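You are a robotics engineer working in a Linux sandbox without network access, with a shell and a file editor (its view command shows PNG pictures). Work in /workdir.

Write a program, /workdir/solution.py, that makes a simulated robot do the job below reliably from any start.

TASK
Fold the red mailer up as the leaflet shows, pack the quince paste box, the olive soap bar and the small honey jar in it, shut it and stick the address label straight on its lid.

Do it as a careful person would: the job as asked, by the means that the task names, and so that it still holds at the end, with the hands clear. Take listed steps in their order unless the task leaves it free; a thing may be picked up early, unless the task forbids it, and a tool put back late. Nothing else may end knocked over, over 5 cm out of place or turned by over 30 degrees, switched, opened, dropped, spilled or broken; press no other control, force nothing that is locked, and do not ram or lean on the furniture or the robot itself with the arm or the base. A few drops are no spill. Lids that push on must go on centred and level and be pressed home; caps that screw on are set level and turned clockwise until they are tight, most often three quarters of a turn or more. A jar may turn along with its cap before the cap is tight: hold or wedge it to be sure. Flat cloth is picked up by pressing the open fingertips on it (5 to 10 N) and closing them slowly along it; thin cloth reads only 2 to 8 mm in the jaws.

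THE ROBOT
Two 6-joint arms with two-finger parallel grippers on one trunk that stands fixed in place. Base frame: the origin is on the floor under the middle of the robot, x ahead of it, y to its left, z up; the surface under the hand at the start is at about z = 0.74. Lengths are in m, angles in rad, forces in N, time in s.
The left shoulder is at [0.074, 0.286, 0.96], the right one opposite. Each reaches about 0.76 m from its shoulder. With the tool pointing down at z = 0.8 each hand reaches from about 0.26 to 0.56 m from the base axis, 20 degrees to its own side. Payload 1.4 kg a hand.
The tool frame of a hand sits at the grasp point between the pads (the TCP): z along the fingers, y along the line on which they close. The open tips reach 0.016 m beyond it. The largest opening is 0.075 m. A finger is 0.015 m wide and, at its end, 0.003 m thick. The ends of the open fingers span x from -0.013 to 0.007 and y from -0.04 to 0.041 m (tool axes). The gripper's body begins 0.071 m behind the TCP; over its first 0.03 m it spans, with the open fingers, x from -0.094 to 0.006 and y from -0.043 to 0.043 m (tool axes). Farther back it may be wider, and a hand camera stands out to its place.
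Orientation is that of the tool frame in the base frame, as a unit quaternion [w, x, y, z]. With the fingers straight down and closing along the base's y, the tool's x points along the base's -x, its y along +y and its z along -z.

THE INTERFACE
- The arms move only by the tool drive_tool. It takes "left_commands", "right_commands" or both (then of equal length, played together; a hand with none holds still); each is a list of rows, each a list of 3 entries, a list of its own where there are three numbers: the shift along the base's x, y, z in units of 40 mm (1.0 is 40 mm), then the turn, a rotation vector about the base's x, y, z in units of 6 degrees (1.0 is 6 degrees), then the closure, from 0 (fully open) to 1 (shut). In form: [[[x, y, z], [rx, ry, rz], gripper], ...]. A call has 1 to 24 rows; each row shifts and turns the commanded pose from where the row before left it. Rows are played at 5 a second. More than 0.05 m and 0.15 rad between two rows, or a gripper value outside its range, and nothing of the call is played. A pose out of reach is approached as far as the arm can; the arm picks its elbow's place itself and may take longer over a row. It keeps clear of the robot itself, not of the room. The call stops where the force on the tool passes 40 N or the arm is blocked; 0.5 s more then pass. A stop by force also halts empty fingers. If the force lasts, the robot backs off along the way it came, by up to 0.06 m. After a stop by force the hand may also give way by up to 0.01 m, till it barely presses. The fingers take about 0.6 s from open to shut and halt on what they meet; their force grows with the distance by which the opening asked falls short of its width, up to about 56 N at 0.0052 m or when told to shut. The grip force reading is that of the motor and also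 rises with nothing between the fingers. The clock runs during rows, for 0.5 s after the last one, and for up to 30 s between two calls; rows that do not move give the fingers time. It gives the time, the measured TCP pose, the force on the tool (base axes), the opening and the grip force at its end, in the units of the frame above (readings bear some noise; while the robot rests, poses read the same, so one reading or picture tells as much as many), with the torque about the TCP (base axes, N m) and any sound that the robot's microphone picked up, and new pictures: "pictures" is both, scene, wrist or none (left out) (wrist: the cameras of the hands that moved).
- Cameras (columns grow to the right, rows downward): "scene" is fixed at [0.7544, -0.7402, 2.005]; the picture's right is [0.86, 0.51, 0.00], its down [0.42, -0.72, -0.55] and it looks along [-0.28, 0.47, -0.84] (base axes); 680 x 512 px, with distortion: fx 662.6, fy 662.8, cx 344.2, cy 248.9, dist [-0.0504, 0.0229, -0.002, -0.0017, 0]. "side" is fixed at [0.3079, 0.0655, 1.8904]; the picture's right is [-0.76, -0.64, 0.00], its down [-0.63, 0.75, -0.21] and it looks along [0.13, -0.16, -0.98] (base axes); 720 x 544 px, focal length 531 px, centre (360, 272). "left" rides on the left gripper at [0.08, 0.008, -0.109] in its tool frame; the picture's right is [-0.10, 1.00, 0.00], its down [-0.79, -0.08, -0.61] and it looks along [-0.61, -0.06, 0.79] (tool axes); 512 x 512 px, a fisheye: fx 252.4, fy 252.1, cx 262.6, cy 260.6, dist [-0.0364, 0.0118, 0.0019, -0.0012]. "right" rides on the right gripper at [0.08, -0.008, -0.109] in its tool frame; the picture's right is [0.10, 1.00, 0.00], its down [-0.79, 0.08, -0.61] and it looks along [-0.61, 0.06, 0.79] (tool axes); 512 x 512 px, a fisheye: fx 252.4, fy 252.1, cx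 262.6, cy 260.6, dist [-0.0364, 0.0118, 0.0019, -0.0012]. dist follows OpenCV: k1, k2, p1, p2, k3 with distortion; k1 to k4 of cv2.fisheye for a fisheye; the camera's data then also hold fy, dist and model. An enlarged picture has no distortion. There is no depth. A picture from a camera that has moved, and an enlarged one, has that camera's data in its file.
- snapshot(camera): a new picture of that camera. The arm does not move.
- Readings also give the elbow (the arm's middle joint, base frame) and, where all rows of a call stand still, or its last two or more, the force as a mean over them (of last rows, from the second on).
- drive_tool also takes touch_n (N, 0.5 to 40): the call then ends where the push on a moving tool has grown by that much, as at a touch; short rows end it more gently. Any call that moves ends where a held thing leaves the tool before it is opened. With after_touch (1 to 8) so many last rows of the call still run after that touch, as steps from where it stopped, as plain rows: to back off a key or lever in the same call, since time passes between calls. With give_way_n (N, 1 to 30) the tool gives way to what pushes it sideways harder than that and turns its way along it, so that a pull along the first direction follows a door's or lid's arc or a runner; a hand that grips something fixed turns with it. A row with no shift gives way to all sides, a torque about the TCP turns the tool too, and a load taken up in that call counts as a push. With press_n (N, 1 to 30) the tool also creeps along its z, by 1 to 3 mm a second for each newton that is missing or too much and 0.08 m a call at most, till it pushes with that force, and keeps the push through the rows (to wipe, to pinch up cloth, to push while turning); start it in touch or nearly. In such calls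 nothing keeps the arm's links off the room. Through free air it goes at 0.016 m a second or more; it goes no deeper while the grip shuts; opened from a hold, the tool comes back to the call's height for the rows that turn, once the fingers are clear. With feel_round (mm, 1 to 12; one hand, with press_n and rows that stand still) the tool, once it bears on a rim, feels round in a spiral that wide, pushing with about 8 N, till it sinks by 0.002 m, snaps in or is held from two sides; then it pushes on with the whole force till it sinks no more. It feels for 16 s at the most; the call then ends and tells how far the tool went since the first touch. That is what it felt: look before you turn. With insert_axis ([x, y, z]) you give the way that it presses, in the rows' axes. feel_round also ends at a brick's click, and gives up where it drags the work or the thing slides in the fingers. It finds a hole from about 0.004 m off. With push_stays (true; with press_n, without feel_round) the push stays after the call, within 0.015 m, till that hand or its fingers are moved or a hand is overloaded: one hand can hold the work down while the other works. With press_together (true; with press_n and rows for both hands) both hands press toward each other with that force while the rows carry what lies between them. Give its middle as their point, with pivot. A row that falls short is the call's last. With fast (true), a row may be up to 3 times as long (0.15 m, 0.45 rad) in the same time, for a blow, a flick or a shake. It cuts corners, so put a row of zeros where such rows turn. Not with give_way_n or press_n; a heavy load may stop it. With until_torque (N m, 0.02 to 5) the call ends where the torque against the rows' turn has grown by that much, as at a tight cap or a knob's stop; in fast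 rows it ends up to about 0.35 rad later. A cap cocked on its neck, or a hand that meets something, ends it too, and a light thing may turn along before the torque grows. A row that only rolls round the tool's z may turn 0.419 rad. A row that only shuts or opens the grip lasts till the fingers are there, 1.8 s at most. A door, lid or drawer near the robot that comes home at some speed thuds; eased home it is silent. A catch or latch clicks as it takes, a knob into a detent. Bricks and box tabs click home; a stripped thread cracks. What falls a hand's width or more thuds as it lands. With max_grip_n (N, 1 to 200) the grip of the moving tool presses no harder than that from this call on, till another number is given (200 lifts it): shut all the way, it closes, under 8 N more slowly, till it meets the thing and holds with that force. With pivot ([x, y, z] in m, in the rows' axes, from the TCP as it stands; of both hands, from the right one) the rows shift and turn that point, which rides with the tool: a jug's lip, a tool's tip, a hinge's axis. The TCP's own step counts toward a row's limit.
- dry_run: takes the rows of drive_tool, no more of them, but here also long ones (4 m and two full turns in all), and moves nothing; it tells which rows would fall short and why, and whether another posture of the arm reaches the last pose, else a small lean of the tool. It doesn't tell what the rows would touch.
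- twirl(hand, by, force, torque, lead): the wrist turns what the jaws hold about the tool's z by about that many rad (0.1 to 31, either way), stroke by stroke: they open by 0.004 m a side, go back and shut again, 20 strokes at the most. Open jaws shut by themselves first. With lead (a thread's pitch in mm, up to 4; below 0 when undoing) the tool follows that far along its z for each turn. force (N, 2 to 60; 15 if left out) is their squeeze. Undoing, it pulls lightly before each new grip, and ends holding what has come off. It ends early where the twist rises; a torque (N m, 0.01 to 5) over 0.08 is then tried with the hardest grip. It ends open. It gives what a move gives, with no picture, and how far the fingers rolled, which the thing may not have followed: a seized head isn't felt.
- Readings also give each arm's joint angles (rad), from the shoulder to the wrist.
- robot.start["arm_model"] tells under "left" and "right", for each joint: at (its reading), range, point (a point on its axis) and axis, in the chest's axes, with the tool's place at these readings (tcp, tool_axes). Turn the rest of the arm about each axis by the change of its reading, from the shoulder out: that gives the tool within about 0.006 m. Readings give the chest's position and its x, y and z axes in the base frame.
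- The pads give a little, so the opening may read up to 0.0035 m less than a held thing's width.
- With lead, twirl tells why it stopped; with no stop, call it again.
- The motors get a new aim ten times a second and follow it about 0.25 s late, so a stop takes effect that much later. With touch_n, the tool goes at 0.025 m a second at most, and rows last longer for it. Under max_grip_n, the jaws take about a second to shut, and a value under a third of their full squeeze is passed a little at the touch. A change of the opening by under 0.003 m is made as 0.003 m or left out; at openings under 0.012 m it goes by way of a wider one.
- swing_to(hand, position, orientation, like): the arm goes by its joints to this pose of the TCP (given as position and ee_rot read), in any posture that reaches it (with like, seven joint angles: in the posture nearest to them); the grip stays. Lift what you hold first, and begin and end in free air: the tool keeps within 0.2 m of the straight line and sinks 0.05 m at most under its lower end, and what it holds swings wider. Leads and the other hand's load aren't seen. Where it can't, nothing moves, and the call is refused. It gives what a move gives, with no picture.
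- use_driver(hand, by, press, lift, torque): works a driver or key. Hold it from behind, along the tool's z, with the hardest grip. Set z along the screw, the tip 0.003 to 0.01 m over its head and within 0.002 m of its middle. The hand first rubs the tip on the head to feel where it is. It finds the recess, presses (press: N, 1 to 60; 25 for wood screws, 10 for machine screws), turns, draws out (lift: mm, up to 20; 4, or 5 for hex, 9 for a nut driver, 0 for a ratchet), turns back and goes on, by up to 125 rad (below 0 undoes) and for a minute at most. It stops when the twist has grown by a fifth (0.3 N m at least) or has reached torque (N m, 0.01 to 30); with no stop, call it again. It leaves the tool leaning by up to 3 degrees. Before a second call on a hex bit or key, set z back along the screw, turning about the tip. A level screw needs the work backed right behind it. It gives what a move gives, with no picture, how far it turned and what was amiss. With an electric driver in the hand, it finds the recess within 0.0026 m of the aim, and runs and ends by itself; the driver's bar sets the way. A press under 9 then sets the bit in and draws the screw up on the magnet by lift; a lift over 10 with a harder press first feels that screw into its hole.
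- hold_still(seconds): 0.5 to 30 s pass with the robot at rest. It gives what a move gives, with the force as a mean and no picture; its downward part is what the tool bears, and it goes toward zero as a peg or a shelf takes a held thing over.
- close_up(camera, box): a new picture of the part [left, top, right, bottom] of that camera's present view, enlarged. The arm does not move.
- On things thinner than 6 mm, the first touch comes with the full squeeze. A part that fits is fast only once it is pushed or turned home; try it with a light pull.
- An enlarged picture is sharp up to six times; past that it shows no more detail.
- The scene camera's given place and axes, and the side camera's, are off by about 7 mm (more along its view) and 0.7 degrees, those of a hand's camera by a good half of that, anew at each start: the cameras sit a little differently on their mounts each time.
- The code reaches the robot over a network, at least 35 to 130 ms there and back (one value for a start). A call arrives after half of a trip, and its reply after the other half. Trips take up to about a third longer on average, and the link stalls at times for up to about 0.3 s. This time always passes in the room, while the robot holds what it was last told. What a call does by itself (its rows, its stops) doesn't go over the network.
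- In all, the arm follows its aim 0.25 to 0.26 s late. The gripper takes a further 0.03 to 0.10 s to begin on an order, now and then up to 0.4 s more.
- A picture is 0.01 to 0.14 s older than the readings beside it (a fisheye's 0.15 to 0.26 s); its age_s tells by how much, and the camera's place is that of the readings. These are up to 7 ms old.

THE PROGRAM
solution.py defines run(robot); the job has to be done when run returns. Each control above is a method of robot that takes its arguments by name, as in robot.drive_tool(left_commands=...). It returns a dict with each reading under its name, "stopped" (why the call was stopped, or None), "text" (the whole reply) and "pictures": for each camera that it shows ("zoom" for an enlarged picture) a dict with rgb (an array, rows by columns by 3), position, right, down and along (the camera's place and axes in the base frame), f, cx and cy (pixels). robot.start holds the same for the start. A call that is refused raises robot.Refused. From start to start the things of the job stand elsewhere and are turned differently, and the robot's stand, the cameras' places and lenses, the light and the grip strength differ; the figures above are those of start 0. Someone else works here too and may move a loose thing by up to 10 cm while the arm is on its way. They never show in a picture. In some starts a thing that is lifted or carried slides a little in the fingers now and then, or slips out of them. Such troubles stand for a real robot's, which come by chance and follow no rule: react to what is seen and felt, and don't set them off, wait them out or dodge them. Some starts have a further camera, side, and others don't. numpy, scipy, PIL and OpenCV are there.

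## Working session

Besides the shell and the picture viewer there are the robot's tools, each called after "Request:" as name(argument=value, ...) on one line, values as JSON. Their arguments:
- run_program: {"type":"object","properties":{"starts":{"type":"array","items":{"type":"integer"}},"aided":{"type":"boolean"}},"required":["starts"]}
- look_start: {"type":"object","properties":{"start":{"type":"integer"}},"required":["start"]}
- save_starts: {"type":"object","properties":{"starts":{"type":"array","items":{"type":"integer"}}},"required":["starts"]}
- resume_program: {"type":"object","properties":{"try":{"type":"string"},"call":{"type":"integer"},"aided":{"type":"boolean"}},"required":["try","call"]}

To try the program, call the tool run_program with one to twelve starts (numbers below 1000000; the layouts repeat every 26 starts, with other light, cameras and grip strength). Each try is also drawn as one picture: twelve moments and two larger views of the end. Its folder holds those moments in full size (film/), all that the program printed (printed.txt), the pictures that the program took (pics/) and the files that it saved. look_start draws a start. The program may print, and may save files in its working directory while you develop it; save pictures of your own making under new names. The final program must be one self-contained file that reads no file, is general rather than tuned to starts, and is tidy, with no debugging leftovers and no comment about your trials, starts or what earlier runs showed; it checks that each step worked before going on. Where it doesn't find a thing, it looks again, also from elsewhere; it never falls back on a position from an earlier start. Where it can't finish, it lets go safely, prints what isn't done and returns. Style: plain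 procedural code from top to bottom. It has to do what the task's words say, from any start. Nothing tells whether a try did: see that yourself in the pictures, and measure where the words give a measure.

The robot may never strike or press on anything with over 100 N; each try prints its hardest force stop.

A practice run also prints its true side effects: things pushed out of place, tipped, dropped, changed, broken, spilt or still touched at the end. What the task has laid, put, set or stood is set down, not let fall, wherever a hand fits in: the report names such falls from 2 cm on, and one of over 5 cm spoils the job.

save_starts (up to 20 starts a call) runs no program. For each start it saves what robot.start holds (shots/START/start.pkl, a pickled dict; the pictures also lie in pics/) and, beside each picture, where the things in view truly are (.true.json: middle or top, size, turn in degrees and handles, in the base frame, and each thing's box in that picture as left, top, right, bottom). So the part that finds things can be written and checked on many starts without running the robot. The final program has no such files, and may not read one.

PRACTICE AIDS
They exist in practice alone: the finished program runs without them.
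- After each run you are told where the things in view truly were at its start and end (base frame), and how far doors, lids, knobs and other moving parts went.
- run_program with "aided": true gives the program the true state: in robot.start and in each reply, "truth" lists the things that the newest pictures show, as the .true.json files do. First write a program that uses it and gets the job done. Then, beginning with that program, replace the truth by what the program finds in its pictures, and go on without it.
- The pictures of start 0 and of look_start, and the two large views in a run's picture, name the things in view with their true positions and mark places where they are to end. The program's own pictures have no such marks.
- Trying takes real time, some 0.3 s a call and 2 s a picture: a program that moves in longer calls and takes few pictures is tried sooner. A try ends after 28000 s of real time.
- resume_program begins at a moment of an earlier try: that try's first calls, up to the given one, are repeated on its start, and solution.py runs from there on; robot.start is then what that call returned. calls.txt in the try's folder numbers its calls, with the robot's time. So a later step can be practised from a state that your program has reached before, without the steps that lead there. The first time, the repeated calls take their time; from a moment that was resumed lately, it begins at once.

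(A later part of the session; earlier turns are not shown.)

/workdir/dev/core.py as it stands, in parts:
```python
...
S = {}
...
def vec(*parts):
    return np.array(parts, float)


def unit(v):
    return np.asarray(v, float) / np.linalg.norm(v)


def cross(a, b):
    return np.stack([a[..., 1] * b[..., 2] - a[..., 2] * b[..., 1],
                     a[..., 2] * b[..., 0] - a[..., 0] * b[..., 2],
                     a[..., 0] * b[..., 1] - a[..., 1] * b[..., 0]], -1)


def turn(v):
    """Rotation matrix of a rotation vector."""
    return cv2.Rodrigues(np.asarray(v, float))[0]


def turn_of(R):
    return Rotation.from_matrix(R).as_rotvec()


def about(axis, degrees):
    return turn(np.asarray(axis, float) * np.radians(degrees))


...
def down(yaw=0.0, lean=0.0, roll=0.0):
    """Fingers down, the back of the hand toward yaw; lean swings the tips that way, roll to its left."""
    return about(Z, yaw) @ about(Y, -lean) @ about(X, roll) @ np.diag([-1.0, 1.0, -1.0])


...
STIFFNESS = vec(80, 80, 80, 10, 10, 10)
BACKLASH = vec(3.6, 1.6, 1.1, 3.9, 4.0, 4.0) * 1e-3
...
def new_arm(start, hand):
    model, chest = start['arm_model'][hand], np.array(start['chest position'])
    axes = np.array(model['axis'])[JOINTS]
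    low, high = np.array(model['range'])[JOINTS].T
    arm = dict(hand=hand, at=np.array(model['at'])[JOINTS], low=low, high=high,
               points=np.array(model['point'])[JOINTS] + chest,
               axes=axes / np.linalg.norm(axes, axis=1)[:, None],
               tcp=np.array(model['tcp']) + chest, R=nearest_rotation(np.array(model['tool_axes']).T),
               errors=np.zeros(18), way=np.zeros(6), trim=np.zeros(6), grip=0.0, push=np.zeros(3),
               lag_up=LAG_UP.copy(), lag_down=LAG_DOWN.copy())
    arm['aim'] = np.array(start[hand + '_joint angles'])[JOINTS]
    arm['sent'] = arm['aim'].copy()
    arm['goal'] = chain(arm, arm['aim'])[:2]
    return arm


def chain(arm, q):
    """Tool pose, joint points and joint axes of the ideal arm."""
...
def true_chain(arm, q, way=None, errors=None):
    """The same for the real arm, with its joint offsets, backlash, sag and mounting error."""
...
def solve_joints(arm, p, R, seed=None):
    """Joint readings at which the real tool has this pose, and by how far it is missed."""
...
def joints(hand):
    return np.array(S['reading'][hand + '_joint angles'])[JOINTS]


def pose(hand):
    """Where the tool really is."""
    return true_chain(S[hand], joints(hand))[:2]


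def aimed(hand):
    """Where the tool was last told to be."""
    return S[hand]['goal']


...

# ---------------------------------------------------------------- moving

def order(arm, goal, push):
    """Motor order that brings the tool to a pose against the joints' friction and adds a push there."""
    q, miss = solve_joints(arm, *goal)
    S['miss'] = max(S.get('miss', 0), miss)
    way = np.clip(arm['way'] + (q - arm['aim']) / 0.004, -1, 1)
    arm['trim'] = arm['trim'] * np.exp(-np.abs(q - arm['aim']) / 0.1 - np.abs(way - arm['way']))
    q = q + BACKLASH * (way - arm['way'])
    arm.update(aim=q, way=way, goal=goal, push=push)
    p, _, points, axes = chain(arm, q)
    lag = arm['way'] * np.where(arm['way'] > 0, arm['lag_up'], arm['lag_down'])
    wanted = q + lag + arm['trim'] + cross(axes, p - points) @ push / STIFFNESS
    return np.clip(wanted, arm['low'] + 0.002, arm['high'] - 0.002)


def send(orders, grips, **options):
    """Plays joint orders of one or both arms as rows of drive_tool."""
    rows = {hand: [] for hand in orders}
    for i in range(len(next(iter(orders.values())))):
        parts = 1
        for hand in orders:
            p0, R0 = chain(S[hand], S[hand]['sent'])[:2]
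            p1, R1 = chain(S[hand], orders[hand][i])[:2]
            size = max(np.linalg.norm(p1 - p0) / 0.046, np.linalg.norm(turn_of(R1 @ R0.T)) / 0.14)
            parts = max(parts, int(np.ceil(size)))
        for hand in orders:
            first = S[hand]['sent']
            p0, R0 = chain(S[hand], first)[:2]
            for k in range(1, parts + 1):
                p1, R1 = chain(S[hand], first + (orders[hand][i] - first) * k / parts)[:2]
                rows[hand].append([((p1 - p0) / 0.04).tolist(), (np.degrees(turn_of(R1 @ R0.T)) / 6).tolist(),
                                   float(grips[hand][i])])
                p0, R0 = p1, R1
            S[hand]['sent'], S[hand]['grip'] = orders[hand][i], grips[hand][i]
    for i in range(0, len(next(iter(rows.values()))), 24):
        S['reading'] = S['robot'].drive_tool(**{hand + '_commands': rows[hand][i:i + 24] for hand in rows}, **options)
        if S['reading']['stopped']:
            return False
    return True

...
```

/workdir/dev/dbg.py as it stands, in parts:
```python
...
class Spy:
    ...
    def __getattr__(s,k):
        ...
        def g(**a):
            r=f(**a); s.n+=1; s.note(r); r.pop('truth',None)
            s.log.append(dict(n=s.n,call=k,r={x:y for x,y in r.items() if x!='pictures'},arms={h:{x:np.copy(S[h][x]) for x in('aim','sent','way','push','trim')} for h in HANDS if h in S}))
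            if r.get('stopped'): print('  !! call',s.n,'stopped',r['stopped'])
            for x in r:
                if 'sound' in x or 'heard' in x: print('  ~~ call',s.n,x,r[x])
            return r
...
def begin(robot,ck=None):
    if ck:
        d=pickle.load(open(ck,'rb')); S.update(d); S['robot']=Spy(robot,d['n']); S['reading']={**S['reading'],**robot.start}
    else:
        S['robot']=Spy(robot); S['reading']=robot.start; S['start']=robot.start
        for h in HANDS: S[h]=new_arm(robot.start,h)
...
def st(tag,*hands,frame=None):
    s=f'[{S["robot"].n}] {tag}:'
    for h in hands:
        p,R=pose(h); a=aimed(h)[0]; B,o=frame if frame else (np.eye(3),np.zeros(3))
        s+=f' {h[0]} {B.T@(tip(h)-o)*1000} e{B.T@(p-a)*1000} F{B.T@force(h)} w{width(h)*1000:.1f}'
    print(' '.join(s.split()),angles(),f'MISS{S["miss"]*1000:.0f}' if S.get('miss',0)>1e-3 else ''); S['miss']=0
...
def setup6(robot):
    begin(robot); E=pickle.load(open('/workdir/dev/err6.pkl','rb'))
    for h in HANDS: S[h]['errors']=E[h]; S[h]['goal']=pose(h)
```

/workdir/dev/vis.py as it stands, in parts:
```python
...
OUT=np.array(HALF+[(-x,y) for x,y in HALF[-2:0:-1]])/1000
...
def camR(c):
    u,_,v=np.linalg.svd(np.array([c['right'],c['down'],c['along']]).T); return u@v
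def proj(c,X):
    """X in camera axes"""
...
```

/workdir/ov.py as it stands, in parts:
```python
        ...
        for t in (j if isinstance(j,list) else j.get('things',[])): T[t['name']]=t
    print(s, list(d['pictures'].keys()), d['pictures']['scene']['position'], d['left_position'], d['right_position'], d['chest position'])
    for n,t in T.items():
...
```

Request:
resume_program(try="014_start6", call=11, aided=true)

```text
start 6: the program ran to its end; ended at 118 s after 25 calls; force stops 0; side effects: fp box is still touched; picture: runs/015_start6/film.png
truly, at the start (base frame, m): red mailer middle [0.38, -0.051, 0.741], turned -84.0 degrees; quince paste box middle [0.555, 0.309, 0.749], turned 170.0 degrees; red mailer inside top [0.384, -0.051, 0.743], turned -84.0 degrees; olive soap bar middle [0.338, 0.341, 0.749], turned 68.0 degrees; small honey jar middle [0.404, -0.472, 0.759], turned -104.0 degrees; address label middle [0.532, -0.446, 0.815], turned -114.0 degrees; red mailer left front ear middle [0.276, 0.062, 0.741], turned to -0.0 degrees (shut 90.0, open 0.0); red mailer right inner wall middle [0.4, -0.249, 0.741], turned to 0.0 degrees (shut 90.0, open 0.0); red mailer right wall top middle [0.397, -0.215, 0.741], turned to 0.0 degrees (shut 90.0, open 0.0); red mailer right outer wall middle [0.393, -0.18, 0.741], turned to 0.0 degrees (shut 90.0, open 0.0); red mailer right front ear middle [0.301, -0.182, 0.741], turned to -0.0 degrees (shut 90.0, open 0.0); red mailer left outer wall middle [0.367, 0.078, 0.741], turned to 0.0 degrees (shut 90.0, open 0.0); red mailer left wall top middle [0.363, 0.113, 0.741], turned to 0.0 degrees (shut 90.0, open 0.0); red mailer left inner wall middle [0.36, 0.147,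 0.741], turned to 0.0 degrees (shut 90.0, open 0.0); red mailer front wall middle [0.288, -0.06, 0.741], turned to 0.0 degrees (shut 90.0, open 0.0); red mailer right back ear middle [0.484, -0.163, 0.741], turned to 0.0 degrees (shut 90.0, open 0.0)
truly, at the end (base frame, m): red mailer middle [0.38, -0.051, 0.741], turned -84.0 degrees; quince paste box middle [0.555, 0.309, 0.749], turned 170.0 degrees; red mailer inside top [0.384, -0.05, 0.743], turned -84.0 degrees; olive soap bar middle [0.338, 0.341, 0.749], turned 68.0 degrees; small honey jar middle [0.404, -0.472, 0.759], turned -104.0 degrees; address label middle [0.532, -0.446, 0.815], turned -114.0 degrees; red mailer left outer wall middle [0.367, 0.079, 0.742], turned to 0.0 degrees (shut 90.0, open 0.0); red mailer front wall middle [0.288, -0.06, 0.741], turned to 0.0 degrees (shut 90.0, open 0.0); red mailer left front ear middle [0.276, 0.062, 0.741], turned to 0.0 degrees (shut 90.0, open 0.0); red mailer left wall top middle [0.363, 0.113, 0.742], turned to -0.0 degrees (shut 90.0, open 0.0); red mailer back wall middle [0.473, -0.041, 0.741], turned to 0.0 degrees (shut 90.0, open 0.0); red mailer left back ear middle [0.459, 0.081, 0.742], turned to 0.0 degrees (shut 90.0, open 0.0); red mailer right outer wall middle [0.391, -0.152, 0.773], turned to 83.6 degrees (shut 90.0, open 0.0); red mailer right wall top middle [0.391, -0.154, 0.808], turned to 20.8 degrees (shut 90.0, open 0.0); red mailer right front ear middle [0.301, -0.182, 0.742], turned to 0.0 degrees (shut 90.0, open 0.0); red mailer right back ear middle [0.484, -0.163, 0.742], turned to 0.0 degrees (shut 90.0, open 0.0)
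truly, parts that move: red mailer left front ear turns from 90 (shut) to 0 (open) degrees: -0 at the start, -0 to -0 on the way, 0 at the end; red mailer right inner wall turns from 90 (shut) to 0 (open) degrees: 0 at the start, -0.6 to 14.6 on the way, 1.3 at the end; red mailer right wall top turns from 90 (shut) to 0 (open) degrees: 0 at the start, 0 to 45.4 on the way, 20.8 at the end; red mailer right outer wall turns from 90 (shut) to 0 (open) degrees: 0 at the start, 0 to 142.2 on the way, 83.6 at the end; red mailer right front ear turns from 90 (shut) to 0 (open) degrees: -0 at the start, -0 to -0 on the way, 0 at the end; red mailer left outer wall turns from 90 (shut) to 0 (open) degrees: 0 at the start, 0 to 0 on the way, 0 at the end; red mailer left wall top turns from 90 (shut) to 0 (open) degrees: 0 at the start, 0 to 0 on the way, -0 at the end; red mailer left inner wall turns from 90 (shut) to 0 (open) degrees: 0 at the start, 0 to 0 on the way, -0 at the end
[12] under: r [183.1 -4.7 26.3] e[ 6.5 -4.6 0.1] F[ 7.6 3.8 -0.7] w0.0 RO=3 RT=45 RI=14 box[380, -51, 741] y-84 t0 
[13] top70: r [131.5 -0.4 41.9] e[ 7.2 -0.5 -3.7] F[ 5.6 6.3 -2.2] w0.0 RO=57 RT=21 RI=1 box[380, -51, 741] y-84 t0 
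[14] rel: r [216.1 -0.3 13.6] e[ 1. -0.3 -1.4] F[-3.4 -6.9 2.9] w0.0 RO=25 RT=21 RI=1 box[380, -51, 741] y-84 t0 
[15] wait: RO=25 RT=21 RI=1 box[380, -51, 741] y-84 t0 
[16] top100: r [103.9 -3. 45.5] e[ 6. -2.9 -5.2] F[ 4.5 6.7 -2.7] w0.0 RO=88 RT=21 RI=1 box[380, -51, 741] y-84 t0 
[17] rel: r [215.8 -0.7 13.7] e[ 0.7 -0.7 -1.3] F[-3.7 -6.3 1.5] w0.0 RO=42 RT=21 RI=1 box[380, -51, 741] y-84 t0 
[18] wait: RO=42 RT=21 RI=1 box[380, -51, 741] y-84 t0 
[19] top100: r [102.7 -3.1 46.3] e[ 4.8 -3. -4.4] F[ 5.9 7.8 -2.6] w0.0 RO=90 RT=21 RI=1 box[380, -51, 741] y-84 t0 
[20] held: r [102.7 -3.1 46.3] e[ 4.8 -3. -4.4] F[ 5.9 7.8 -2.6] w0.0 RO=90 RT=21 RI=1 box[380, -51, 741] y-84 t0 
[21] rel: r [216. 0.6 14.1] e[ 1. 0.5 -0.9] F[-2.9 -6.5 2.4] w0.0 RO=50 RT=21 RI=1 box[380, -51, 741] y-84 t0 
[22] wait: RO=50 RT=21 RI=1 box[380, -51, 741] y-84 t0 
[23] top125: r [85.8 0.4 45.3] e[ 5.5 0.4 -1.1] F[ 3.3 -0. 3.3] w0.0 RO=111 RT=21 RI=1 box[380, -51, 741] y-84 t0 
[24] rel: r [215.4 0.7 14.3] e[ 0.4 0.7 -0.7] F[-4.9 -6.2 1.6] w0.0 RO=56 RT=21 RI=1 box[380, -51, 741] y-84 t0 
[25] wait: RO=56 RT=21 RI=1 box[380, -51, 741] y-84 t0 
[26] top150: r [65.9 -0.8 32. ] e[ 6.5 -0.8 2.5] F[ 5.9 -0.2 7.3] w0.0 RO=140 RT=21 RI=1 box[380, -51, 741] y-84 t0 
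[27] rel: r [216.7 1.5 14.5] e[ 1.7 1.5 -0.4] F[-3.8 -6.5 3.2] w0.0 RO=72 RT=21 RI=1 box[380, -51, 741] y-84 t0 
[28] wait: RO=72 RT=21 RI=1 box[380, -51, 741] y-84 t0 
[29] top150: r [65. -1.5 32.2] e[ 5.7 -1.5 2.7] F[ 4.6 -0.2 7.2] w0.0 RO=140 RT=21 RI=1 box[380, -51, 741] y-84 t0 
[30] held: r [65. -1.5 32.2] e[ 5.7 -1.5 2.7] F[ 4.6 -0.2 7.2] w0.0 RO=141 RT=21 RI=1 box[380, -51, 741] y-84 t0 
[31] rel: r [214.8 1.2 14.4] e[-0.2 1.2 -0.6] F[-4.2 -7.3 2.9] w0.0 RO=83 RT=21 box[380, -51, 741] y-84 t0 
[32] wait: RO=83 RT=21 box[380, -51, 741] y-84 t0 
[33] top170: r [63.6 -0.5 30.9] e[12.3 -0.5 17.7] F[12.7 -4.5 18. ] w0.0 RO=142 RT=21 RI=1 box[380, -51, 741] y-84 t0 
[34] rel: r [216.1 0.6 14.2] e[ 1.1 0.6 -0.8] F[-3.8 -7. 2.7] w0.0 RO=84 RT=21 box[380, -50, 741] y-84 t0 
[35] wait: RO=84 RT=21 box[380, -50, 741] y-84 t0 
[36] wait: RO=84 RT=21 box[380, -51, 741] y-84 t0
```

```bash
cd /workdir
cat > dev/lay.py <<'E'
import json,glob,sys,pickle; sys.path.insert(0,'dev')
import numpy as np, cv2
from vis import OUT,proj,camR
def truth(n):
    T={}
    for f in glob.glob(f'shots/{n}/pics/*.true.json'):
        for t in json.load(open(f))['things']: T[t['name']]=t
    return T
if __name__=='__main__':
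  ims=[]
  for n in range(20):
    s=pickle.load(open(f'shots/{n}/start.pkl','rb')); T=truth(n)
    c=s['pictures']['side']; K=0.004
    ys,xs=np.meshgrid(np.arange(.66,-.66,-K),np.arange(.95,0.05,-K))
    P=np.stack([xs,ys,0*xs+.74],-1); u=proj(c,(P-c['position'])@camR(c)).astype('f4')
    im=cv2.remap(c['rgb'][:,:,::-1],u[...,0],u[...,1],1)
    px=lambda p:np.stack([(.66-p[...,1])/K,(.95-p[...,0])/K],-1).round().astype(np.int32)
    def rect(t,sz=None,off=(0,0),col=(255,255,0)):
        a=np.radians(t['yaw']); R=np.array([[np.cos(a),-np.sin(a)],[np.sin(a),np.cos(a)]]); sz=sz or t['size'][:2]
        q=(np.array([[1,1],[1,-1],[-1,-1],[-1,1]])*np.array(sz)/2+off)@R.T+t['centre'][:2]; cv2.polylines(im,[px(q)],True,col,1)
    for k in('quince paste box','olive soap bar','small honey jar','address label'):
        if k in T: rect(T[k])
    if 'address label' in T: rect(T['address label'],(.12,.118),(0,.04),(0,255,0))
    m=T['red mailer']; a=np.radians(m['yaw']); R=np.array([[np.cos(a),-np.sin(a)],[np.sin(a),np.cos(a)]]); cv2.polylines(im,[px(OUT@R.T+m['centre'][:2])],True,(0,255,255),1)
    for x in(.2,.4,.6,.8):
        for y in(-.4,-.2,0,.2,.4): cv2.circle(im,tuple(map(int,px(np.array([x,y])))),1,(255,0,0),-1)
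    cv2.putText(im,str(n),(3,14),0,.5,(255,255,255),2); ims.append(im)
  cv2.imwrite('pics/lay.png',np.vstack([np.hstack(ims[i:i+5]) for i in range(0,20,5)]))
E
python3 dev/lay.py
```

```text
(no output)
```

View /workdir/pics/lay.png

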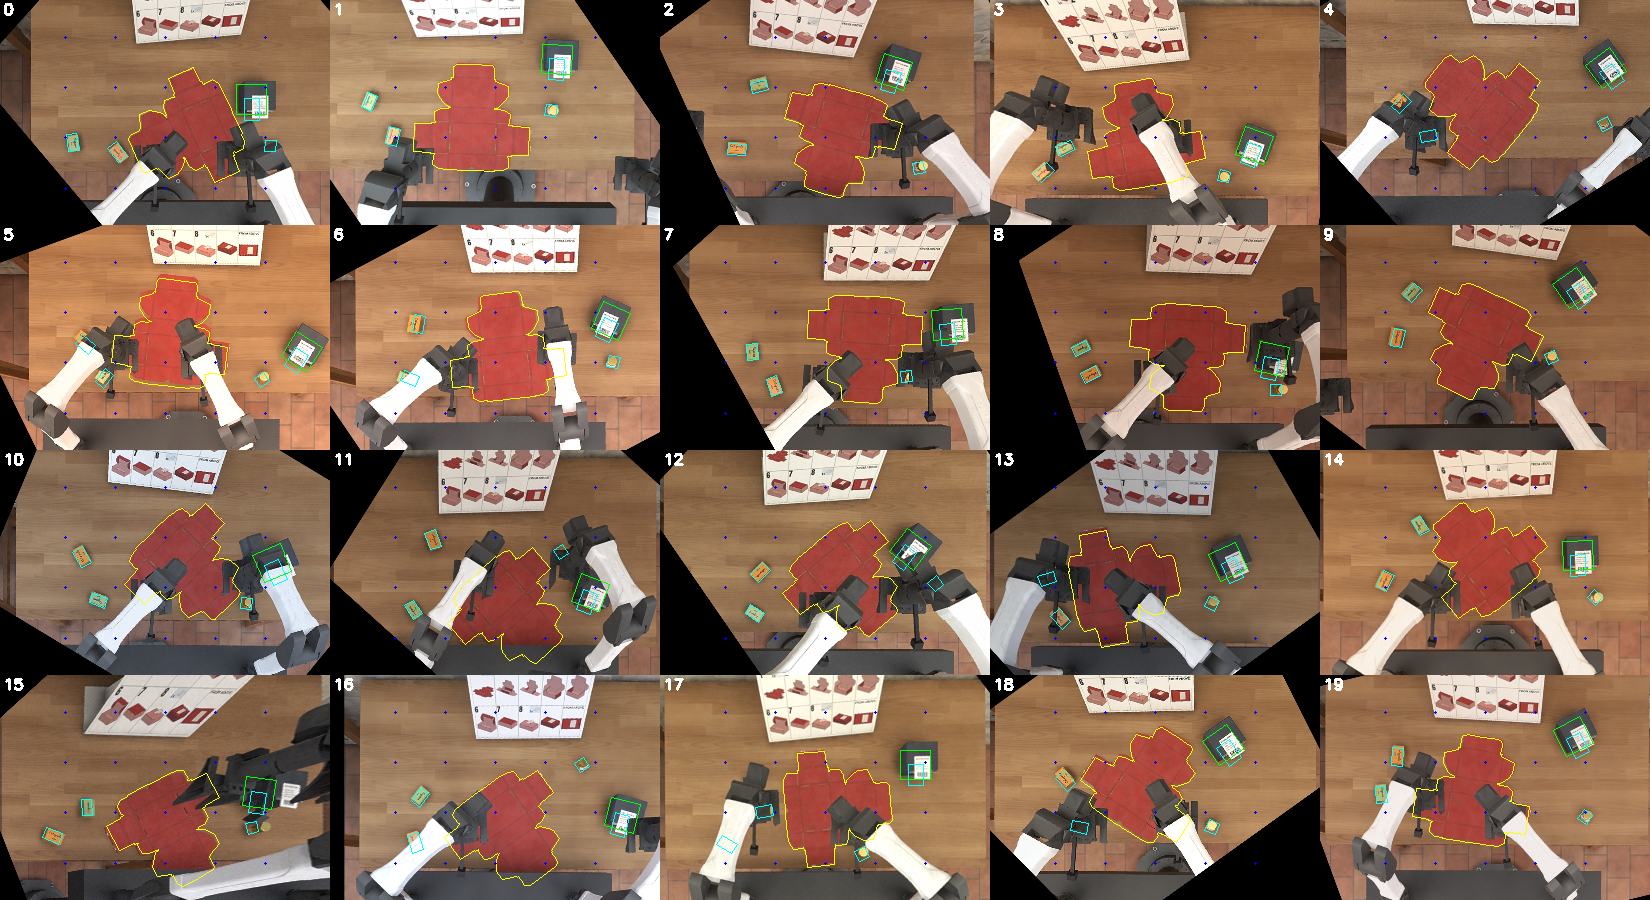

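```bash
cd /workdir; python3 - <<'E'
s=open('dev/core.py').read()
a=s.index('# ---------------------------------------------------------------- moving')
s=s[:a]+'''# ---------------------------------------------------------------- moving

TIP = vec(-0.002, 0, 0.014)


def order(arm, goal, push, twist):
    """Motor order that brings the tool to a pose against the joints' friction and adds a push and twist there."""
    q, miss = solve_joints(arm, *goal)
    S['miss'] = max(S.get('miss', 0), miss)
    way = np.clip(arm['way'] + (q - arm['aim']) / 0.004, -1, 1)
    arm['trim'] = arm['trim'] * np.exp(-np.abs(q - arm['aim']) / 0.1 - np.abs(way - arm['way']))
    q = q + BACKLASH * (way - arm['way'])
    arm.update(aim=q, way=way, goal=goal, push=push, twist=twist)
    p, _, points, axes = true_chain(arm, q)
    lag = way * np.where(way > 0, arm['lag_up'], arm['lag_down'])
    wanted = q + lag + arm['trim'] + (cross(axes, p - points) @ push + axes @ twist) / STIFFNESS
    return np.clip(wanted, arm['low'] + 0.002, arm['high'] - 0.002)


def send(orders, grips, **options):
    """Plays joint orders of one or both arms as rows of drive_tool."""
    rows = {hand: [] for hand in orders}
    for i in range(len(next(iter(orders.values())))):
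        parts = 1
        for hand in orders:
            p0, R0 = chain(S[hand], S[hand]['sent'])[:2]
            p1, R1 = chain(S[hand], orders[hand][i])[:2]
            size = max(np.linalg.norm(p1 - p0) / 0.046, np.linalg.norm(turn_of(R1 @ R0.T)) / 0.14)
            parts = max(parts, int(np.ceil(size)))
        for hand in orders:
            first = S[hand]['sent']
            p0, R0 = chain(S[hand], first)[:2]
            for k in range(1, parts + 1):
                p1, R1 = chain(S[hand], first + (orders[hand][i] - first) * k / parts)[:2]
                rows[hand].append([((p1 - p0) / 0.04).tolist(), (np.degrees(turn_of(R1 @ R0.T)) / 6).tolist(),
                                   float(np.clip(grips[hand][i], 0, 1))])
                p0, R0 = p1, R1
            S[hand]['sent'], S[hand]['grip'] = orders[hand][i], grips[hand][i]
    count = len(next(iter(rows.values())))
    for i in range(0, count, 24):
        extra = {key: value for key, value in options.items() if key != 'pictures' or i + 24 >= count}
        S['reading'] = S['robot'].drive_tool(**{hand + '_commands': rows[hand][i:i + 24] for hand in rows}, **extra)
        if S['reading']['stopped']:
            return False
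    return True


def way_point(p=None, R=None, grip=None, push=None, at=TIP, twist=None):
    """Brings the point at (tool axes) to p and pushes with it; what is left out stays as it is."""
    return dict(p=p, R=R, grip=grip, push=push, at=at, twist=twist)


def follow(paths, speed=0.12, rest=1, **options):
    """Moves one or both tools in step through their way points, in straight lines."""
    orders, grips = {hand: [] for hand in paths}, {hand: [] for hand in paths}
    for i in range(max(len(path) for path in paths.values())):
        legs, count = {}, 1
        for hand, path in paths.items():
            if i >= len(path):
                continue
            arm, at = S[hand], path[i]['at']
            p, R = arm['goal']
            a = dict(p=p + R @ at, R=R, grip=(grips[hand] or [arm['grip']])[-1], push=arm['push'], twist=arm['twist'])
            b = {**a, **{key: value for key, value in path[i].items() if value is not None}}
            if path[i]['push'] is not None and path[i]['twist'] is None:
                b['twist'] = cross(b['R'] @ at, b['push'])
            legs[hand] = a, b, turn_of(b['R'] @ R.T)
            size = max(np.linalg.norm(b['p'] - a['p']), 0.25 * np.linalg.norm(legs[hand][2]))
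            count = max(count, int(np.ceil(size / (0.2 * speed) - 0.01)))
        for t in np.arange(1, count + 1) / count:
            for hand in paths:
                if hand not in legs:
                    orders[hand].append((orders[hand] or [S[hand]['sent']])[-1])
                    grips[hand].append((grips[hand] or [S[hand]['grip']])[-1])
                    continue
                a, b, spin = legs[hand]
                now = {key: a[key] + t * (b[key] - a[key]) for key in ('p', 'grip', 'push', 'twist')}
                R = turn(t * spin) @ a['R']
                orders[hand].append(order(S[hand], (now['p'] - R @ b['at'], R), now['push'], now['twist']))
                grips[hand].append(now['grip'])
    for hand in paths:
        orders[hand] += orders[hand][-1:] * rest
        grips[hand] += grips[hand][-1:] * rest
    return send(orders, grips, **options)


def move(hand, p=None, R=None, grip=None, push=None, at=TIP, **options):
    return follow({hand: [way_point(p, R, grip, push, at)]}, **options)


def settle(*hands, within=0.001, tries=3):
    """Takes out what friction has left of the error, in free air."""
    for _ in range(tries):
        orders = {}
        for hand in hands:
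            arm = S[hand]
            if np.linalg.norm(pose(hand)[0] - aimed(hand)[0]) < within:
                continue
            error = arm['aim'] - joints(hand)
            back = (np.abs(error) > 0.0025) & (error * arm['way'] < 0)
            arm['trim'] = np.where(back, 0.0, arm['trim'] + error * (error * arm['way'] >= 0))
            arm['way'] = np.where(back, np.sign(error), arm['way'])
            arm['trim'] -= back * 0.15 * arm['way'] * arm['lag_up']
            arm['aim'] = solve_joints(arm, *arm['goal'])[0]
            orders[hand] = [order(arm, arm['goal'], arm['push'], arm['twist'])] * 2
        if not orders:
            return
        send(orders, {hand: [S[hand]['grip']] * 2 for hand in orders})


def tip(hand, at=TIP):
    p, R = pose(hand)
    return p + R @ at
'''
s=s.replace("grip=0.0, push=np.zeros(3),","grip=0.0, push=np.zeros(3), twist=np.zeros(3),")
open('dev/core.py','w').write(s)
s=open('dev/dbg.py').read()
s=s.replace("            for x in r:\n","            for line in r.get('text','').split('\\n'):\n                if 'out of reach' in line and k!='dry_run': print('  !! call',s.n,line[:260])\n            for x in r:\n")
s=s.replace("""s+=f' {h[0]} {B.T@(tip(h)-o)*1000} e{B.T@(p-a)*1000} F""","""s+=f' {h[0]} {B.T@(tip(h)-o)*1000} e{B.T@(p-a)*1000} r{B.T@np.degrees(turn_of(R@aimed(h)[1].T))} F""")
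open('dev/dbg.py','w').write(s)
E
cat > solution.py <<'E'
import sys
sys.path.insert(0,'/workdir/dev')
from dbg import *
B=about(Z,-84); o=vec(.38,-.051,.74); fr=(B,o)
W=lambda x,y,z: o+B@vec(x,y,z)/1000
def lift(hand,hinge,out,length,R,top=45,grip_n=8,press=20):
    side=np.sign(R[:,1]@out); axis=cross(out,Z)
    gap=(0.075-length)/2
    inner=TIP-side*0.039*Y
    spot=hinge-out*(gap+0.0015)+0.003*Z
    R0=about(axis,-2.3)@R
    follow({hand:[way_point(spot+0.05*Z,R0,0,at=inner)]},speed=.15)
    follow({hand:[way_point(spot+0.008*Z,R0,0,at=inner)]},speed=.08); settle(hand); st('above',hand,frame=fr)
    follow({hand:[way_point(spot,R0,0,at=inner),way_point(push=-press*Z,at=TIP-side*0.027*Y)]},speed=.04); st('down',hand,frame=fr)
    inner=TIP-side*(0.039-gap/2)*Y
    follow({hand:[way_point(spot,R0,1,at=inner)]},rest=4,max_grip_n=grip_n); st('shut',hand,frame=fr); print(S['reading'][hand+'_grasp_force'])
    for seg in ((10,20),(30,top)):
        follow({hand:[way_point(spot,about(axis,a)@R,push=-press*Z,at=inner) for a in seg]},speed=.1,pictures='scene'); st(f'roll{seg}',hand,frame=fr)
    follow({hand:[way_point(spot,about(axis,20)@R,at=inner),way_point(grip=0),way_point(grip=0),way_point(push=0*Z),way_point(spot+0.06*Z,R,at=inner)]},speed=.12,max_grip_n=200); st('released',hand,frame=fr)
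@main
def run(robot):
    setup6(robot)
    follow({'left':[way_point(vec(.25,.35,.95),down(0),0)],'right':[way_point(W(200,0,100),down(6),0)]},speed=.2)
    lift('right',W(168,0,0),B@X,0.0603,down(6,0))
    follow({'right':[way_point(W(40,-90,100),down(96),0)]},speed=.2)
    lift('right',W(40,-61.5,0),-B@Y,0.063,down(96,0),grip_n=10)
    h='right'
    move(h,vec(.33,-.3,.9),down(0)); settle(h); st('free',h)
    p,R=chain(S[h],S[h]['aim'])[:2]
    for d in (vec(.03,.03,.03),vec(-.03,-.03,-.03),vec(0,0,0)):
        q=Rotation.from_matrix(R).as_quat()
        S['reading']=r=S['robot'].swing_to(hand=h,position=(p+d).tolist(),orientation=[q[3],*q[:3]]); print(r['text'][:200].replace('\n',' | '))
        print('swing',(np.array(r['right_position'])-p-d)*1000,(chain(S[h],joints(h))[0]-p-d)*1000)
E
```

```text
(no output)
```

Request:
run_program(starts=[6], aided=true)

```text
start 6: the program ran to its end; ended at 52 s after 28 calls; force stops 1, the hardest at 40 N; side effects: none; picture: runs/016_start6/film.png
truly, at the start (base frame, m): red mailer middle [0.38, -0.051, 0.741], turned -84.0 degrees; quince paste box middle [0.555, 0.309, 0.749], turned 170.0 degrees; red mailer inside top [0.384, -0.051, 0.743], turned -84.0 degrees; olive soap bar middle [0.338, 0.341, 0.749], turned 68.0 degrees; small honey jar middle [0.404, -0.472, 0.759], turned -104.0 degrees; address label middle [0.532, -0.446, 0.815], turned -114.0 degrees; red mailer left front ear middle [0.276, 0.062, 0.741], turned to -0.0 degrees (shut 90.0, open 0.0); red mailer right inner wall middle [0.4, -0.249, 0.741], turned to 0.0 degrees (shut 90.0, open 0.0); red mailer right wall top middle [0.397, -0.215, 0.741], turned to 0.0 degrees (shut 90.0, open 0.0); red mailer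 right outer wall middle [0.393, -0.18, 0.741], turned to 0.0 degrees (shut 90.0, open 0.0); red mailer right front ear middle [0.301, -0.182, 0.741], turned to -0.0 degrees (shut 90.0, open 0.0); red mailer left outer wall middle [0.367, 0.078, 0.741], turned to 0.0 degrees (shut 90.0, open 0.0); red mailer left wall top middle [0.363, 0.113, 0.741], turned to 0.0 degrees (shut 90.0, open 0.0); red mailer left inner wall middle [0.36, 0.147, 0.741], turned to 0.0 degrees (shut 90.0, open 0.0); red mailer front wall middle [0.288, -0.06, 0.741], turned to 0.0 degrees (shut 90.0, open 0.0); red mailer right back ear middle [0.484, -0.163, 0.741], turned to 0.0 degrees (shut 90.0, open 0.0)
truly, at the end (base frame, m): red mailer middle [0.38, -0.033, 0.742], turned -85.0 degrees; quince paste box middle [0.555, 0.309, 0.749], turned 170.0 degrees; red mailer inside top [0.384, -0.033, 0.743], turned -85.0 degrees; olive soap bar middle [0.338, 0.341, 0.749], turned 68.0 degrees; small honey jar middle [0.404, -0.472, 0.759], turned -104.0 degrees; address label middle [0.532, -0.446, 0.815], turned -114.0 degrees; red mailer right inner wall middle [0.396, -0.232, 0.742], turned to 0.4 degrees (shut 90.0, open 0.0); red mailer right wall top middle [0.393, -0.198, 0.742], turned to 0.1 degrees (shut 90.0, open 0.0); red mailer right front ear middle [0.298, -0.163, 0.742], turned to 0.0 degrees (shut 90.0, open 0.0); red mailer right outer wall middle [0.39, -0.163, 0.742], turned to 0.0 degrees (shut 90.0, open 0.0); red mailer right back ear middle [0.481, -0.148, 0.742], turned to 0.0 degrees (shut 90.0, open 0.0); red mailer left inner wall middle [0.363, 0.165, 0.742], turned to 0.0 degrees (shut 90.0, open 0.0); red mailer front wall middle [0.287, -0.041, 0.742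], turned to 0.0 degrees (shut 90.0, open 0.0); label feeder middle [0.569, -0.462, 0.777], turned -114.0 degrees; red mailer left wall top middle [0.366, 0.131, 0.742], turned to 0.0 degrees (shut 90.0, open 0.0); red mailer right lid wing middle [0.573, -0.128, 0.742], turned to 0.0 degrees (shut 90.0, open 0.0)
truly, parts that move: red mailer left front ear turns from 90 (shut) to 0 (open) degrees: -0 at the start, -0 to -0 on the way, 0 at the end; red mailer right inner wall turns from 90 (shut) to 0 (open) degrees: 0 at the start, 0 to 0.4 on the way, 0.4 at the end; red mailer right wall top turns from 90 (shut) to 0 (open) degrees: 0 at the start, 0 to 0.1 on the way, 0.1 at the end; red mailer right outer wall turns from 90 (shut) to 0 (open) degrees: 0 at the start, 0 to 0 on the way, 0 at the end; red mailer right front ear turns from 90 (shut) to 0 (open) degrees: -0 at the start, -0 to -0 on the way, 0 at the end; red mailer left outer wall turns from 90 (shut) to 0 (open) degrees: 0 at the start, 0 to 0 on the way, 0 at the end; red mailer left wall top turns from 90 (shut) to 0 (open) degrees: 0 at the start, 0 to 0 on the way, 0 at the end; red mailer left inner wall turns from 90 (shut) to 0 (open) degrees: 0 at the start, 0 to 0 on the way, 0 at the end
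1 -0.3 -0.6] r[-0.1 0.1 -0.2] F[-1.1 -0.4 -4.2] w74.9  box[380, -51, 741] y-84 t0 
  !! call 6 stopped stopped in row 3 (right hand): the force on the tool passed its limit at 40 N (the readings are from after the stop); the commanded pose is now the measured one
[6] down: r [198. 2. 2.4] e[-0.2 1.9 1. ] r[ 0.2 -0.1 0.1] F[-0.3 0.6 1.4] w74.9  box[380, -51, 741] y-84 t0 
[7] shut: r [192.5 1.2 2.4] e[-2.1 1.1 0.8] r[ 0.1 -0.3 -0.6] F[ 1.1 -0.7 -0.1] w53.8  box[381, -39, 742] y-85 t0 
0.0
[8] roll(10, 20): r [173. 11.5 20.9] e[-18.2 11. 6.1] r[ 2.4 4.8 -1.1] F[ 3.6 -8.1 1.2] w21.1  box[381, -33, 742] y-85 t0 
[9] roll(30, 45): r [142.2 22.3 8.8] e[-39.6 21.5 -17.6] r[ 6.9 12.7 -3. ] F[ 7. -7.5 2.1] w0.6  box[381, -33, 742] y-85 t0 
[10] released: r [181.5 21.2 107.2] e[-12.3 20.5 44. ] r[ 2.6 2.8 -0.2] F[-1. -0.3 -3.8] w74.9  box[381, -33, 742] y-85 t0 
[16] above: r [ 42.2 -71.5 53.4] e[ 1.9 21.8 44.1] r[-1.1 -1.2 -0.1] F[ 0.5 -0.9 -2.7] w74.9  box[381, -33, 742] y-85 t0 
[17] down: r [ 52.3 -104.3 18.6] e[11.8 -9.3 17.1] r[-8.6 -1.9 -0.1] F[-0.9 0.1 1.7] w74.9  box[381, -33, 742] y-85 t0 
[18] shut: r [ 48.5 -98.3 18.4] e[ 8.2 -6.3 16.8] r[-8.3 -1.3 -0.1] F[ 2.8 -5.5 1.6] w53.8  box[381, -33, 742] y-85 t0 
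0.2
[19] roll(10, 20): r [ 19.9 -69.4 19.3] e[-18.9 19.1 3.5] r[-3.1 5.6 0. ] F[ 3.7 -7.4 1.7] w20.8  box[381, -33, 742] y-85 t0 
[20] roll(30, 45): r [ 16.1 -35.3 8.7] e[-22.1 41.7 -18.3] r[12.8 9.6 -0.2] F[ 2.9 -8.1 2. ] w0.0  box[381, -33, 742] y-85 t0 MISS15
[21] released: r [ 27. -69.8 109.2] e[-12.2 20.8 46. ] r[-2.9 3.3 -0.6] F[-3.2 6.3 1.1] w74.9  box[380, -33, 742] y-85 t0 MISS7
[25] free: r [ 390.1 -300.9 941.5] e[57.4 -0.9 40.8] r[ -0.2 -11.5 0.4] F[-6. 1.2 -1.2] w74.9  box[380, -33, 742] y-85 t0 
time_s: 50.0 | left_position: [0.2473, 0.3597, 0.9672] | left_ee_rot: [0.021, 0.021, 0.999, 0.03] | left_ft_force: [0.8, -1.1, 0.4] | left_torque: [-0.01, -0.02, 0.02] | left_gripper_width: 0.0749 | left_grasp_fo
swing [ 2.9 -2.8 -2.6] [ 3.4 -3.  -2.3]
time_s: 51.1 | left_position: [0.2473, 0.3597, 0.9672] | left_ee_rot: [0.021, 0.022, 0.999, 0.03] | left_ft_force: [0.3, -1.0, 1.0] | left_torque: [0.0, -0.03, 0.04] | left_gripper_width: 0.0749 | left_grasp_forc
swing [-7.1  2.8  0.3] [-7.5  2.6  0.4]
time_s: 52.0 | left_position: [0.2473, 0.3598, 0.9672] | left_ee_rot: [0.021, 0.021, 0.999, 0.03] | left_ft_force: [-0.4, -0.6, 0.0] | left_torque: [-0.03, 0.0, 0.02] | left_gripper_width: 0.0749 | left_grasp_for
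swing [ 5.3 -2.9  0.6] [ 5.2 -2.9  0.4]
```

```bash
cd /workdir; python3 - <<'E'
s=open('dev/core.py').read()
s=s.replace("""        if S['reading']['stopped']:
            return False
    return True
""","""        if S['reading']['stopped']:
            for hand in orders:
                arm = S[hand]
                arm.update(sent=joints(hand), aim=joints(hand), goal=pose(hand), way=np.zeros(6), trim=np.zeros(6),
                           push=np.zeros(3), twist=np.zeros(3))
            return False
    return True
""")
s=s.replace("""            size = max(np.linalg.norm(b['p'] - a['p']), 0.25 * np.linalg.norm(legs[hand][2]))
            count = max(count, int(np.ceil(size / (0.2 * speed) - 0.01)))""","""            size = max(np.linalg.norm(b['p'] - a['p']), 0.25 * np.linalg.norm(legs[hand][2]))
            count = max(count, int(np.ceil(max(size / (0.2 * speed), np.linalg.norm(b['push'] - a['push']) / 6) - 0.01)))""")
open('dev/core.py','w').write(s)
s=open('solution.py').read()
s=s.replace("press=20","press=16")
s=s[:s.index("    h='right'")]
open('solution.py','w').write(s)
E
```

```text
(no output)
```

Request:
run_program(starts=[6], aided=true)

```text
start 6: the program ran to its end; ended at 44 s after 21 calls; force stops 0; side effects: none; picture: runs/017_start6/film.png
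truly, at the start (base frame, m): red mailer middle [0.38, -0.051, 0.741], turned -84.0 degrees; quince paste box middle [0.555, 0.309, 0.749], turned 170.0 degrees; red mailer inside top [0.384, -0.051, 0.743], turned -84.0 degrees; olive soap bar middle [0.338, 0.341, 0.749], turned 68.0 degrees; small honey jar middle [0.404, -0.472, 0.759], turned -104.0 degrees; address label middle [0.532, -0.446, 0.815], turned -114.0 degrees; red mailer left front ear middle [0.276, 0.062, 0.741], turned to -0.0 degrees (shut 90.0, open 0.0); red mailer right inner wall middle [0.4, -0.249, 0.741], turned to 0.0 degrees (shut 90.0, open 0.0); red mailer right wall top middle [0.397, -0.215, 0.741], turned to 0.0 degrees (shut 90.0, open 0.0); red mailer right outer wall middle [0.393, -0.18, 0.741], turned to 0.0 degrees (shut 90.0, open 0.0); red mailer right front ear middle [0.301, -0.182, 0.741], turned to -0.0 degrees (shut 90.0, open 0.0); red mailer left outer wall middle [0.367, 0.078, 0.741], turned to 0.0 degrees (shut 90.0, open 0.0); red mailer left wall top middle [0.363, 0.113, 0.741], turned to 0.0 degrees (shut 90.0, open 0.0); red mailer left inner wall middle [0.36, 0.147, 0.741], turned to 0.0 degrees (shut 90.0, open 0.0); red mailer front wall middle [0.288, -0.06, 0.741], turned to 0.0 degrees (shut 90.0, open 0.0); red mailer right back ear middle [0.484, -0.163, 0.741], turned to 0.0 degrees (shut 90.0, open 0.0)
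truly, at the end (base frame, m): red mailer middle [0.364, -0.007, 0.742], turned -85.0 degrees; quince paste box middle [0.555, 0.309, 0.749], turned 170.0 degrees; red mailer inside top [0.368, -0.007, 0.743], turned -85.0 degrees; olive soap bar middle [0.338, 0.341, 0.749], turned 68.0 degrees; small honey jar middle [0.404, -0.472, 0.759], turned -104.0 degrees; address label middle [0.532, -0.446, 0.815], turned -114.0 degrees; red mailer right front ear middle [0.284, -0.137, 0.744], turned to 0.0 degrees (shut 90.0, open 0.0); red mailer front wall middle [0.272, -0.016, 0.744], turned to 4.1 degrees (shut 90.0, open 0.0); red mailer right outer wall middle [0.376, -0.137, 0.742], turned to 0.1 degrees (shut 90.0, open 0.0); red mailer right wall top middle [0.379, -0.171, 0.742], turned to -1.3 degrees (shut 90.0, open 0.0); red mailer right inner wall middle [0.382, -0.205, 0.749], turned to 14.4 degrees (shut 90.0, open 0.0); red mailer right back ear middle [0.467, -0.121, 0.742], turned to 0.0 degrees (shut 90.0, open 0.0); red mailer back wall middle [0.457, 0.001, 0.742], turned to -0.0 degrees (shut 90.0, open 0.0); red mailer left front ear middle [0.262, 0.106, 0.744], turned to 0.1 degrees (shut 90.0, open 0.0); red mailer left outer wall middle [0.353, 0.122, 0.742], turned to 0.2 degrees (shut 90.0, open 0.0); red mailer left wall top middle [0.35, 0.157, 0.742], turned to 0.0 degrees (shut 90.0, open 0.0)
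truly, parts that move: red mailer left front ear turns from 90 (shut) to 0 (open) degrees: -0 at the start, -0 to 0.1 on the way, 0.1 at the end; red mailer right inner wall turns from 90 (shut) to 0 (open) degrees: 0 at the start, 0 to 43.8 on the way, 14.4 at the end; red mailer right wall top turns from 90 (shut) to 0 (open) degrees: 0 at the start, -1.3 to 9.7 on the way, -1.3 at the end; red mailer right outer wall turns from 90 (shut) to 0 (open) degrees: 0 at the start, -0.1 to 0.2 on the way, 0.1 at the end; red mailer right front ear turns from 90 (shut) to 0 (open) degrees: -0 at the start, -0 to -0 on the way, 0 at the end; red mailer left outer wall turns from 90 (shut) to 0 (open) degrees: 0 at the start, 0 to 0.2 on the way, 0.2 at the end; red mailer left wall top turns from 90 (shut) to 0 (open) degrees: 0 at the start, 0 to 0 on the way, 0 at the end; red mailer left inner wall turns from 90 (shut) to 0 (open) degrees: 0 at the start, 0 to 0 on the way, 0 at the end
[6] above: r [198.1 1.7 10.4] e[-0. 1.7 0.9] r[-0. 0.1 -0.1] F[-0.9 -0.5 -4.3] w74.9  box[380, -51, 741] y-84 t0 
[7] down: r [199.7 2.5 1.3] e[ 1.5 2.4 -0.2] r[ 0.2 -0.3 0.2] F[-3.3 2.5 19.3] w74.6  box[380, -51, 741] y-84 t0 
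[8] shut: r [200.9 2.5 1.2] e[ 6.3 2.4 -0.4] r[ 0.3 -0.7 0.3] F[ 2.8 0.3 19.6] w65.0  box[380, -53, 742] y-84 t0 
15.7
[9] roll(10, 20): r [195.6 4.1 13.5] e[ 3.1 4. -1.6] r[ 0.3 -0.6 0.3] F[ 3.4 -3.8 16.6] w63.4 RT=10 RI=15 box[380, -53, 742] y-84 t0 
[10] roll(30, 45): r [185.2 2.9 23. ] e[ 1.1 2.9 -4.9] r[0.1 0.2 0.2] F[ 3.9 -3.7 16. ] w61.4 RT=7 RI=44 box[380, -53, 742] y-84 t0 
[11] released: r [194.6 -3.8 60.7] e[ 0. -3.6 -2.2] r[-0.6 -0.3 0.4] F[-1.5 -0.5 -2.9] w74.9 RT=-1 RI=14 box[369, -7, 742] y-84 t0 
[16] above: r [ 40.2 -92.7 9.7] e[0.2 0.3 0.2] r[ 0.1 -0.1 0.1] F[ 1.9 0.2 -3.7] w74.9 RT=-1 RI=14 box[369, -7, 742] y-84 t0 
[17] down: r [ 42. -95.3 0.6] e[ 1.8 -2.2 -0.8] r[-0.5 -0.9 0.3] F[ 0.7 -2.1 20. ] w74.9 RT=-1 RI=14 box[369, -7, 742] y-84 t0 
[18] shut: r [ 40.8 -94.3 0.8] e[ 0.6 -4.2 -0.7] r[-0.7 -1.2 0.4] F[ 1.5 -5.6 18.5] w73.6 F=1 RT=-1 RI=14 box[368, -7, 742] y-84 t0 
10.1
[19] roll(10, 20): r [ 39.4 -81.8 9.8] e[-0.7 5.8 -5.5] r[1. 0.1 0.8] F[ 0.9 -1.1 15. ] w44.5 F=4 RT=-1 RI=14 box[368, -7, 742] y-84 t0 
[20] roll(30, 45): r [ 36.6 -66.5 2.7] e[ -2.5 10.7 -24.1] r[12. 4.6 0.1] F[ 2.1 -2.3 9.9] w0.0 F=4 RT=-1 RI=14 box[364, -7, 742] y-85 t0 MISS15
[21] released: r [ 40.4 -90.6 63. ] e[ 0.4 -0.6 -0. ] r[-0.2 0.1 -0.3] F[-2.2 6.4 -0.8] w74.9 F=4 RT=-1 RI=14 box[364, -7, 742] y-85 t0 MISS7
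```

```bash
cd /workdir; python3 - <<'E'
s=open('dev/core.py').read()
s=s.replace("about(Z, yaw) @ about(Y, -lean) @ about(X, roll) @","about(Z, yaw) @ about(X, roll) @ about(Y, -lean) @")
open('dev/core.py','w').write(s)
E
cat > solution.py <<'E'
import sys,re
sys.path.insert(0,'/workdir/dev')
from dbg import *
def rows(h,poses,g):
    p0,R0=chain(S[h],S[h]['sent'])[:2]; out=[]
    for p,R in poses:
        p=p-R@TIP
        out.append([((p-p0)/.04).tolist(),(np.degrees(turn_of(R@R0.T))/6).tolist(),g]); p0,R0=p,R
    return out
@main
def run(robot):
    begin(robot)
    def probe(tag,Rl,Rr,d,gl=1,gr=1,pl=vec(.36,.0,.76),show=False):
        ds=np.arange(.26,-0.001,-.012)
        r=robot.dry_run(left_commands=rows('left',[(pl,Rl)]*len(ds),gl),right_commands=rows('right',[(pl+d*x,Rr) for x in ds],gr))
        if show: print(r)
        m=re.search(r'row (\d+)',r['text']); print(tag,(round(ds[int(m.group(1))-1]*1000), r['text'][m.start():m.start()+100]) if m else 'free')
    probe('v v',down(0),down(0),-Y,show=True)
    probe('v v open',down(0),down(0),-Y,0,0)
    for ro in (20,40,60): probe(f'v roll{ro}',down(0),down(0,0,ro),-Y)
    probe(f'roll20 roll20',down(0,0,-20),down(0,0,20),-Y)
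    probe(f'roll40 roll40',down(0,0,-40),down(0,0,40),-Y)
    probe(f'back v',down(-90),down(0),-Y)
    probe(f'back lean25 v',down(-90,25),down(0),-Y)
    probe(f'back lean45 v',down(-90,45),down(0),-Y)
    probe(f'back lean25 roll40',down(-90,25),down(0,0,40),-Y)
    probe(f'cam v',down(0),down(-75),-Y)
    probe(f'x: v roll40',down(0),down(0,0,40),unit(vec(1,-1,0)),pl=vec(.31,.05,.76))
    probe(f'x: lean20 roll40',down(0,20),down(0,0,40),unit(vec(1,-1,0)),pl=vec(.33,.05,.76))
    for tag,R,y in (('v',down(0),-.05),('v',down(0),-.3),('v90',down(90),-.05),('lean30',down(0,30),-.05),('lean45',down(0,45),-.05),('90 roll-40',down(90,0,-40),-.05),('roll40',down(0,0,40),-.05),('lean90',down(0,90),-.35),('lean60',down(0,60),-.35)):
        xs=np.arange(.56 if 'lean' in tag else .40,.1,-.012)[:24]
        r=robot.dry_run(left_commands=rows('left',[(vec(.3,.4,.9),down(0))]*len(xs),1),right_commands=rows('right',[(vec(x,y,.745 if 'lean90' not in tag else .815),R) for x in xs],1))
        m=re.search(r'row (\d+)',r['text']); print('near',tag,y,(round(xs[int(m.group(1))-1]*1000), r['text'][m.start():m.start()+100]) if m else 'free')
E
```

```text
(no output)
```

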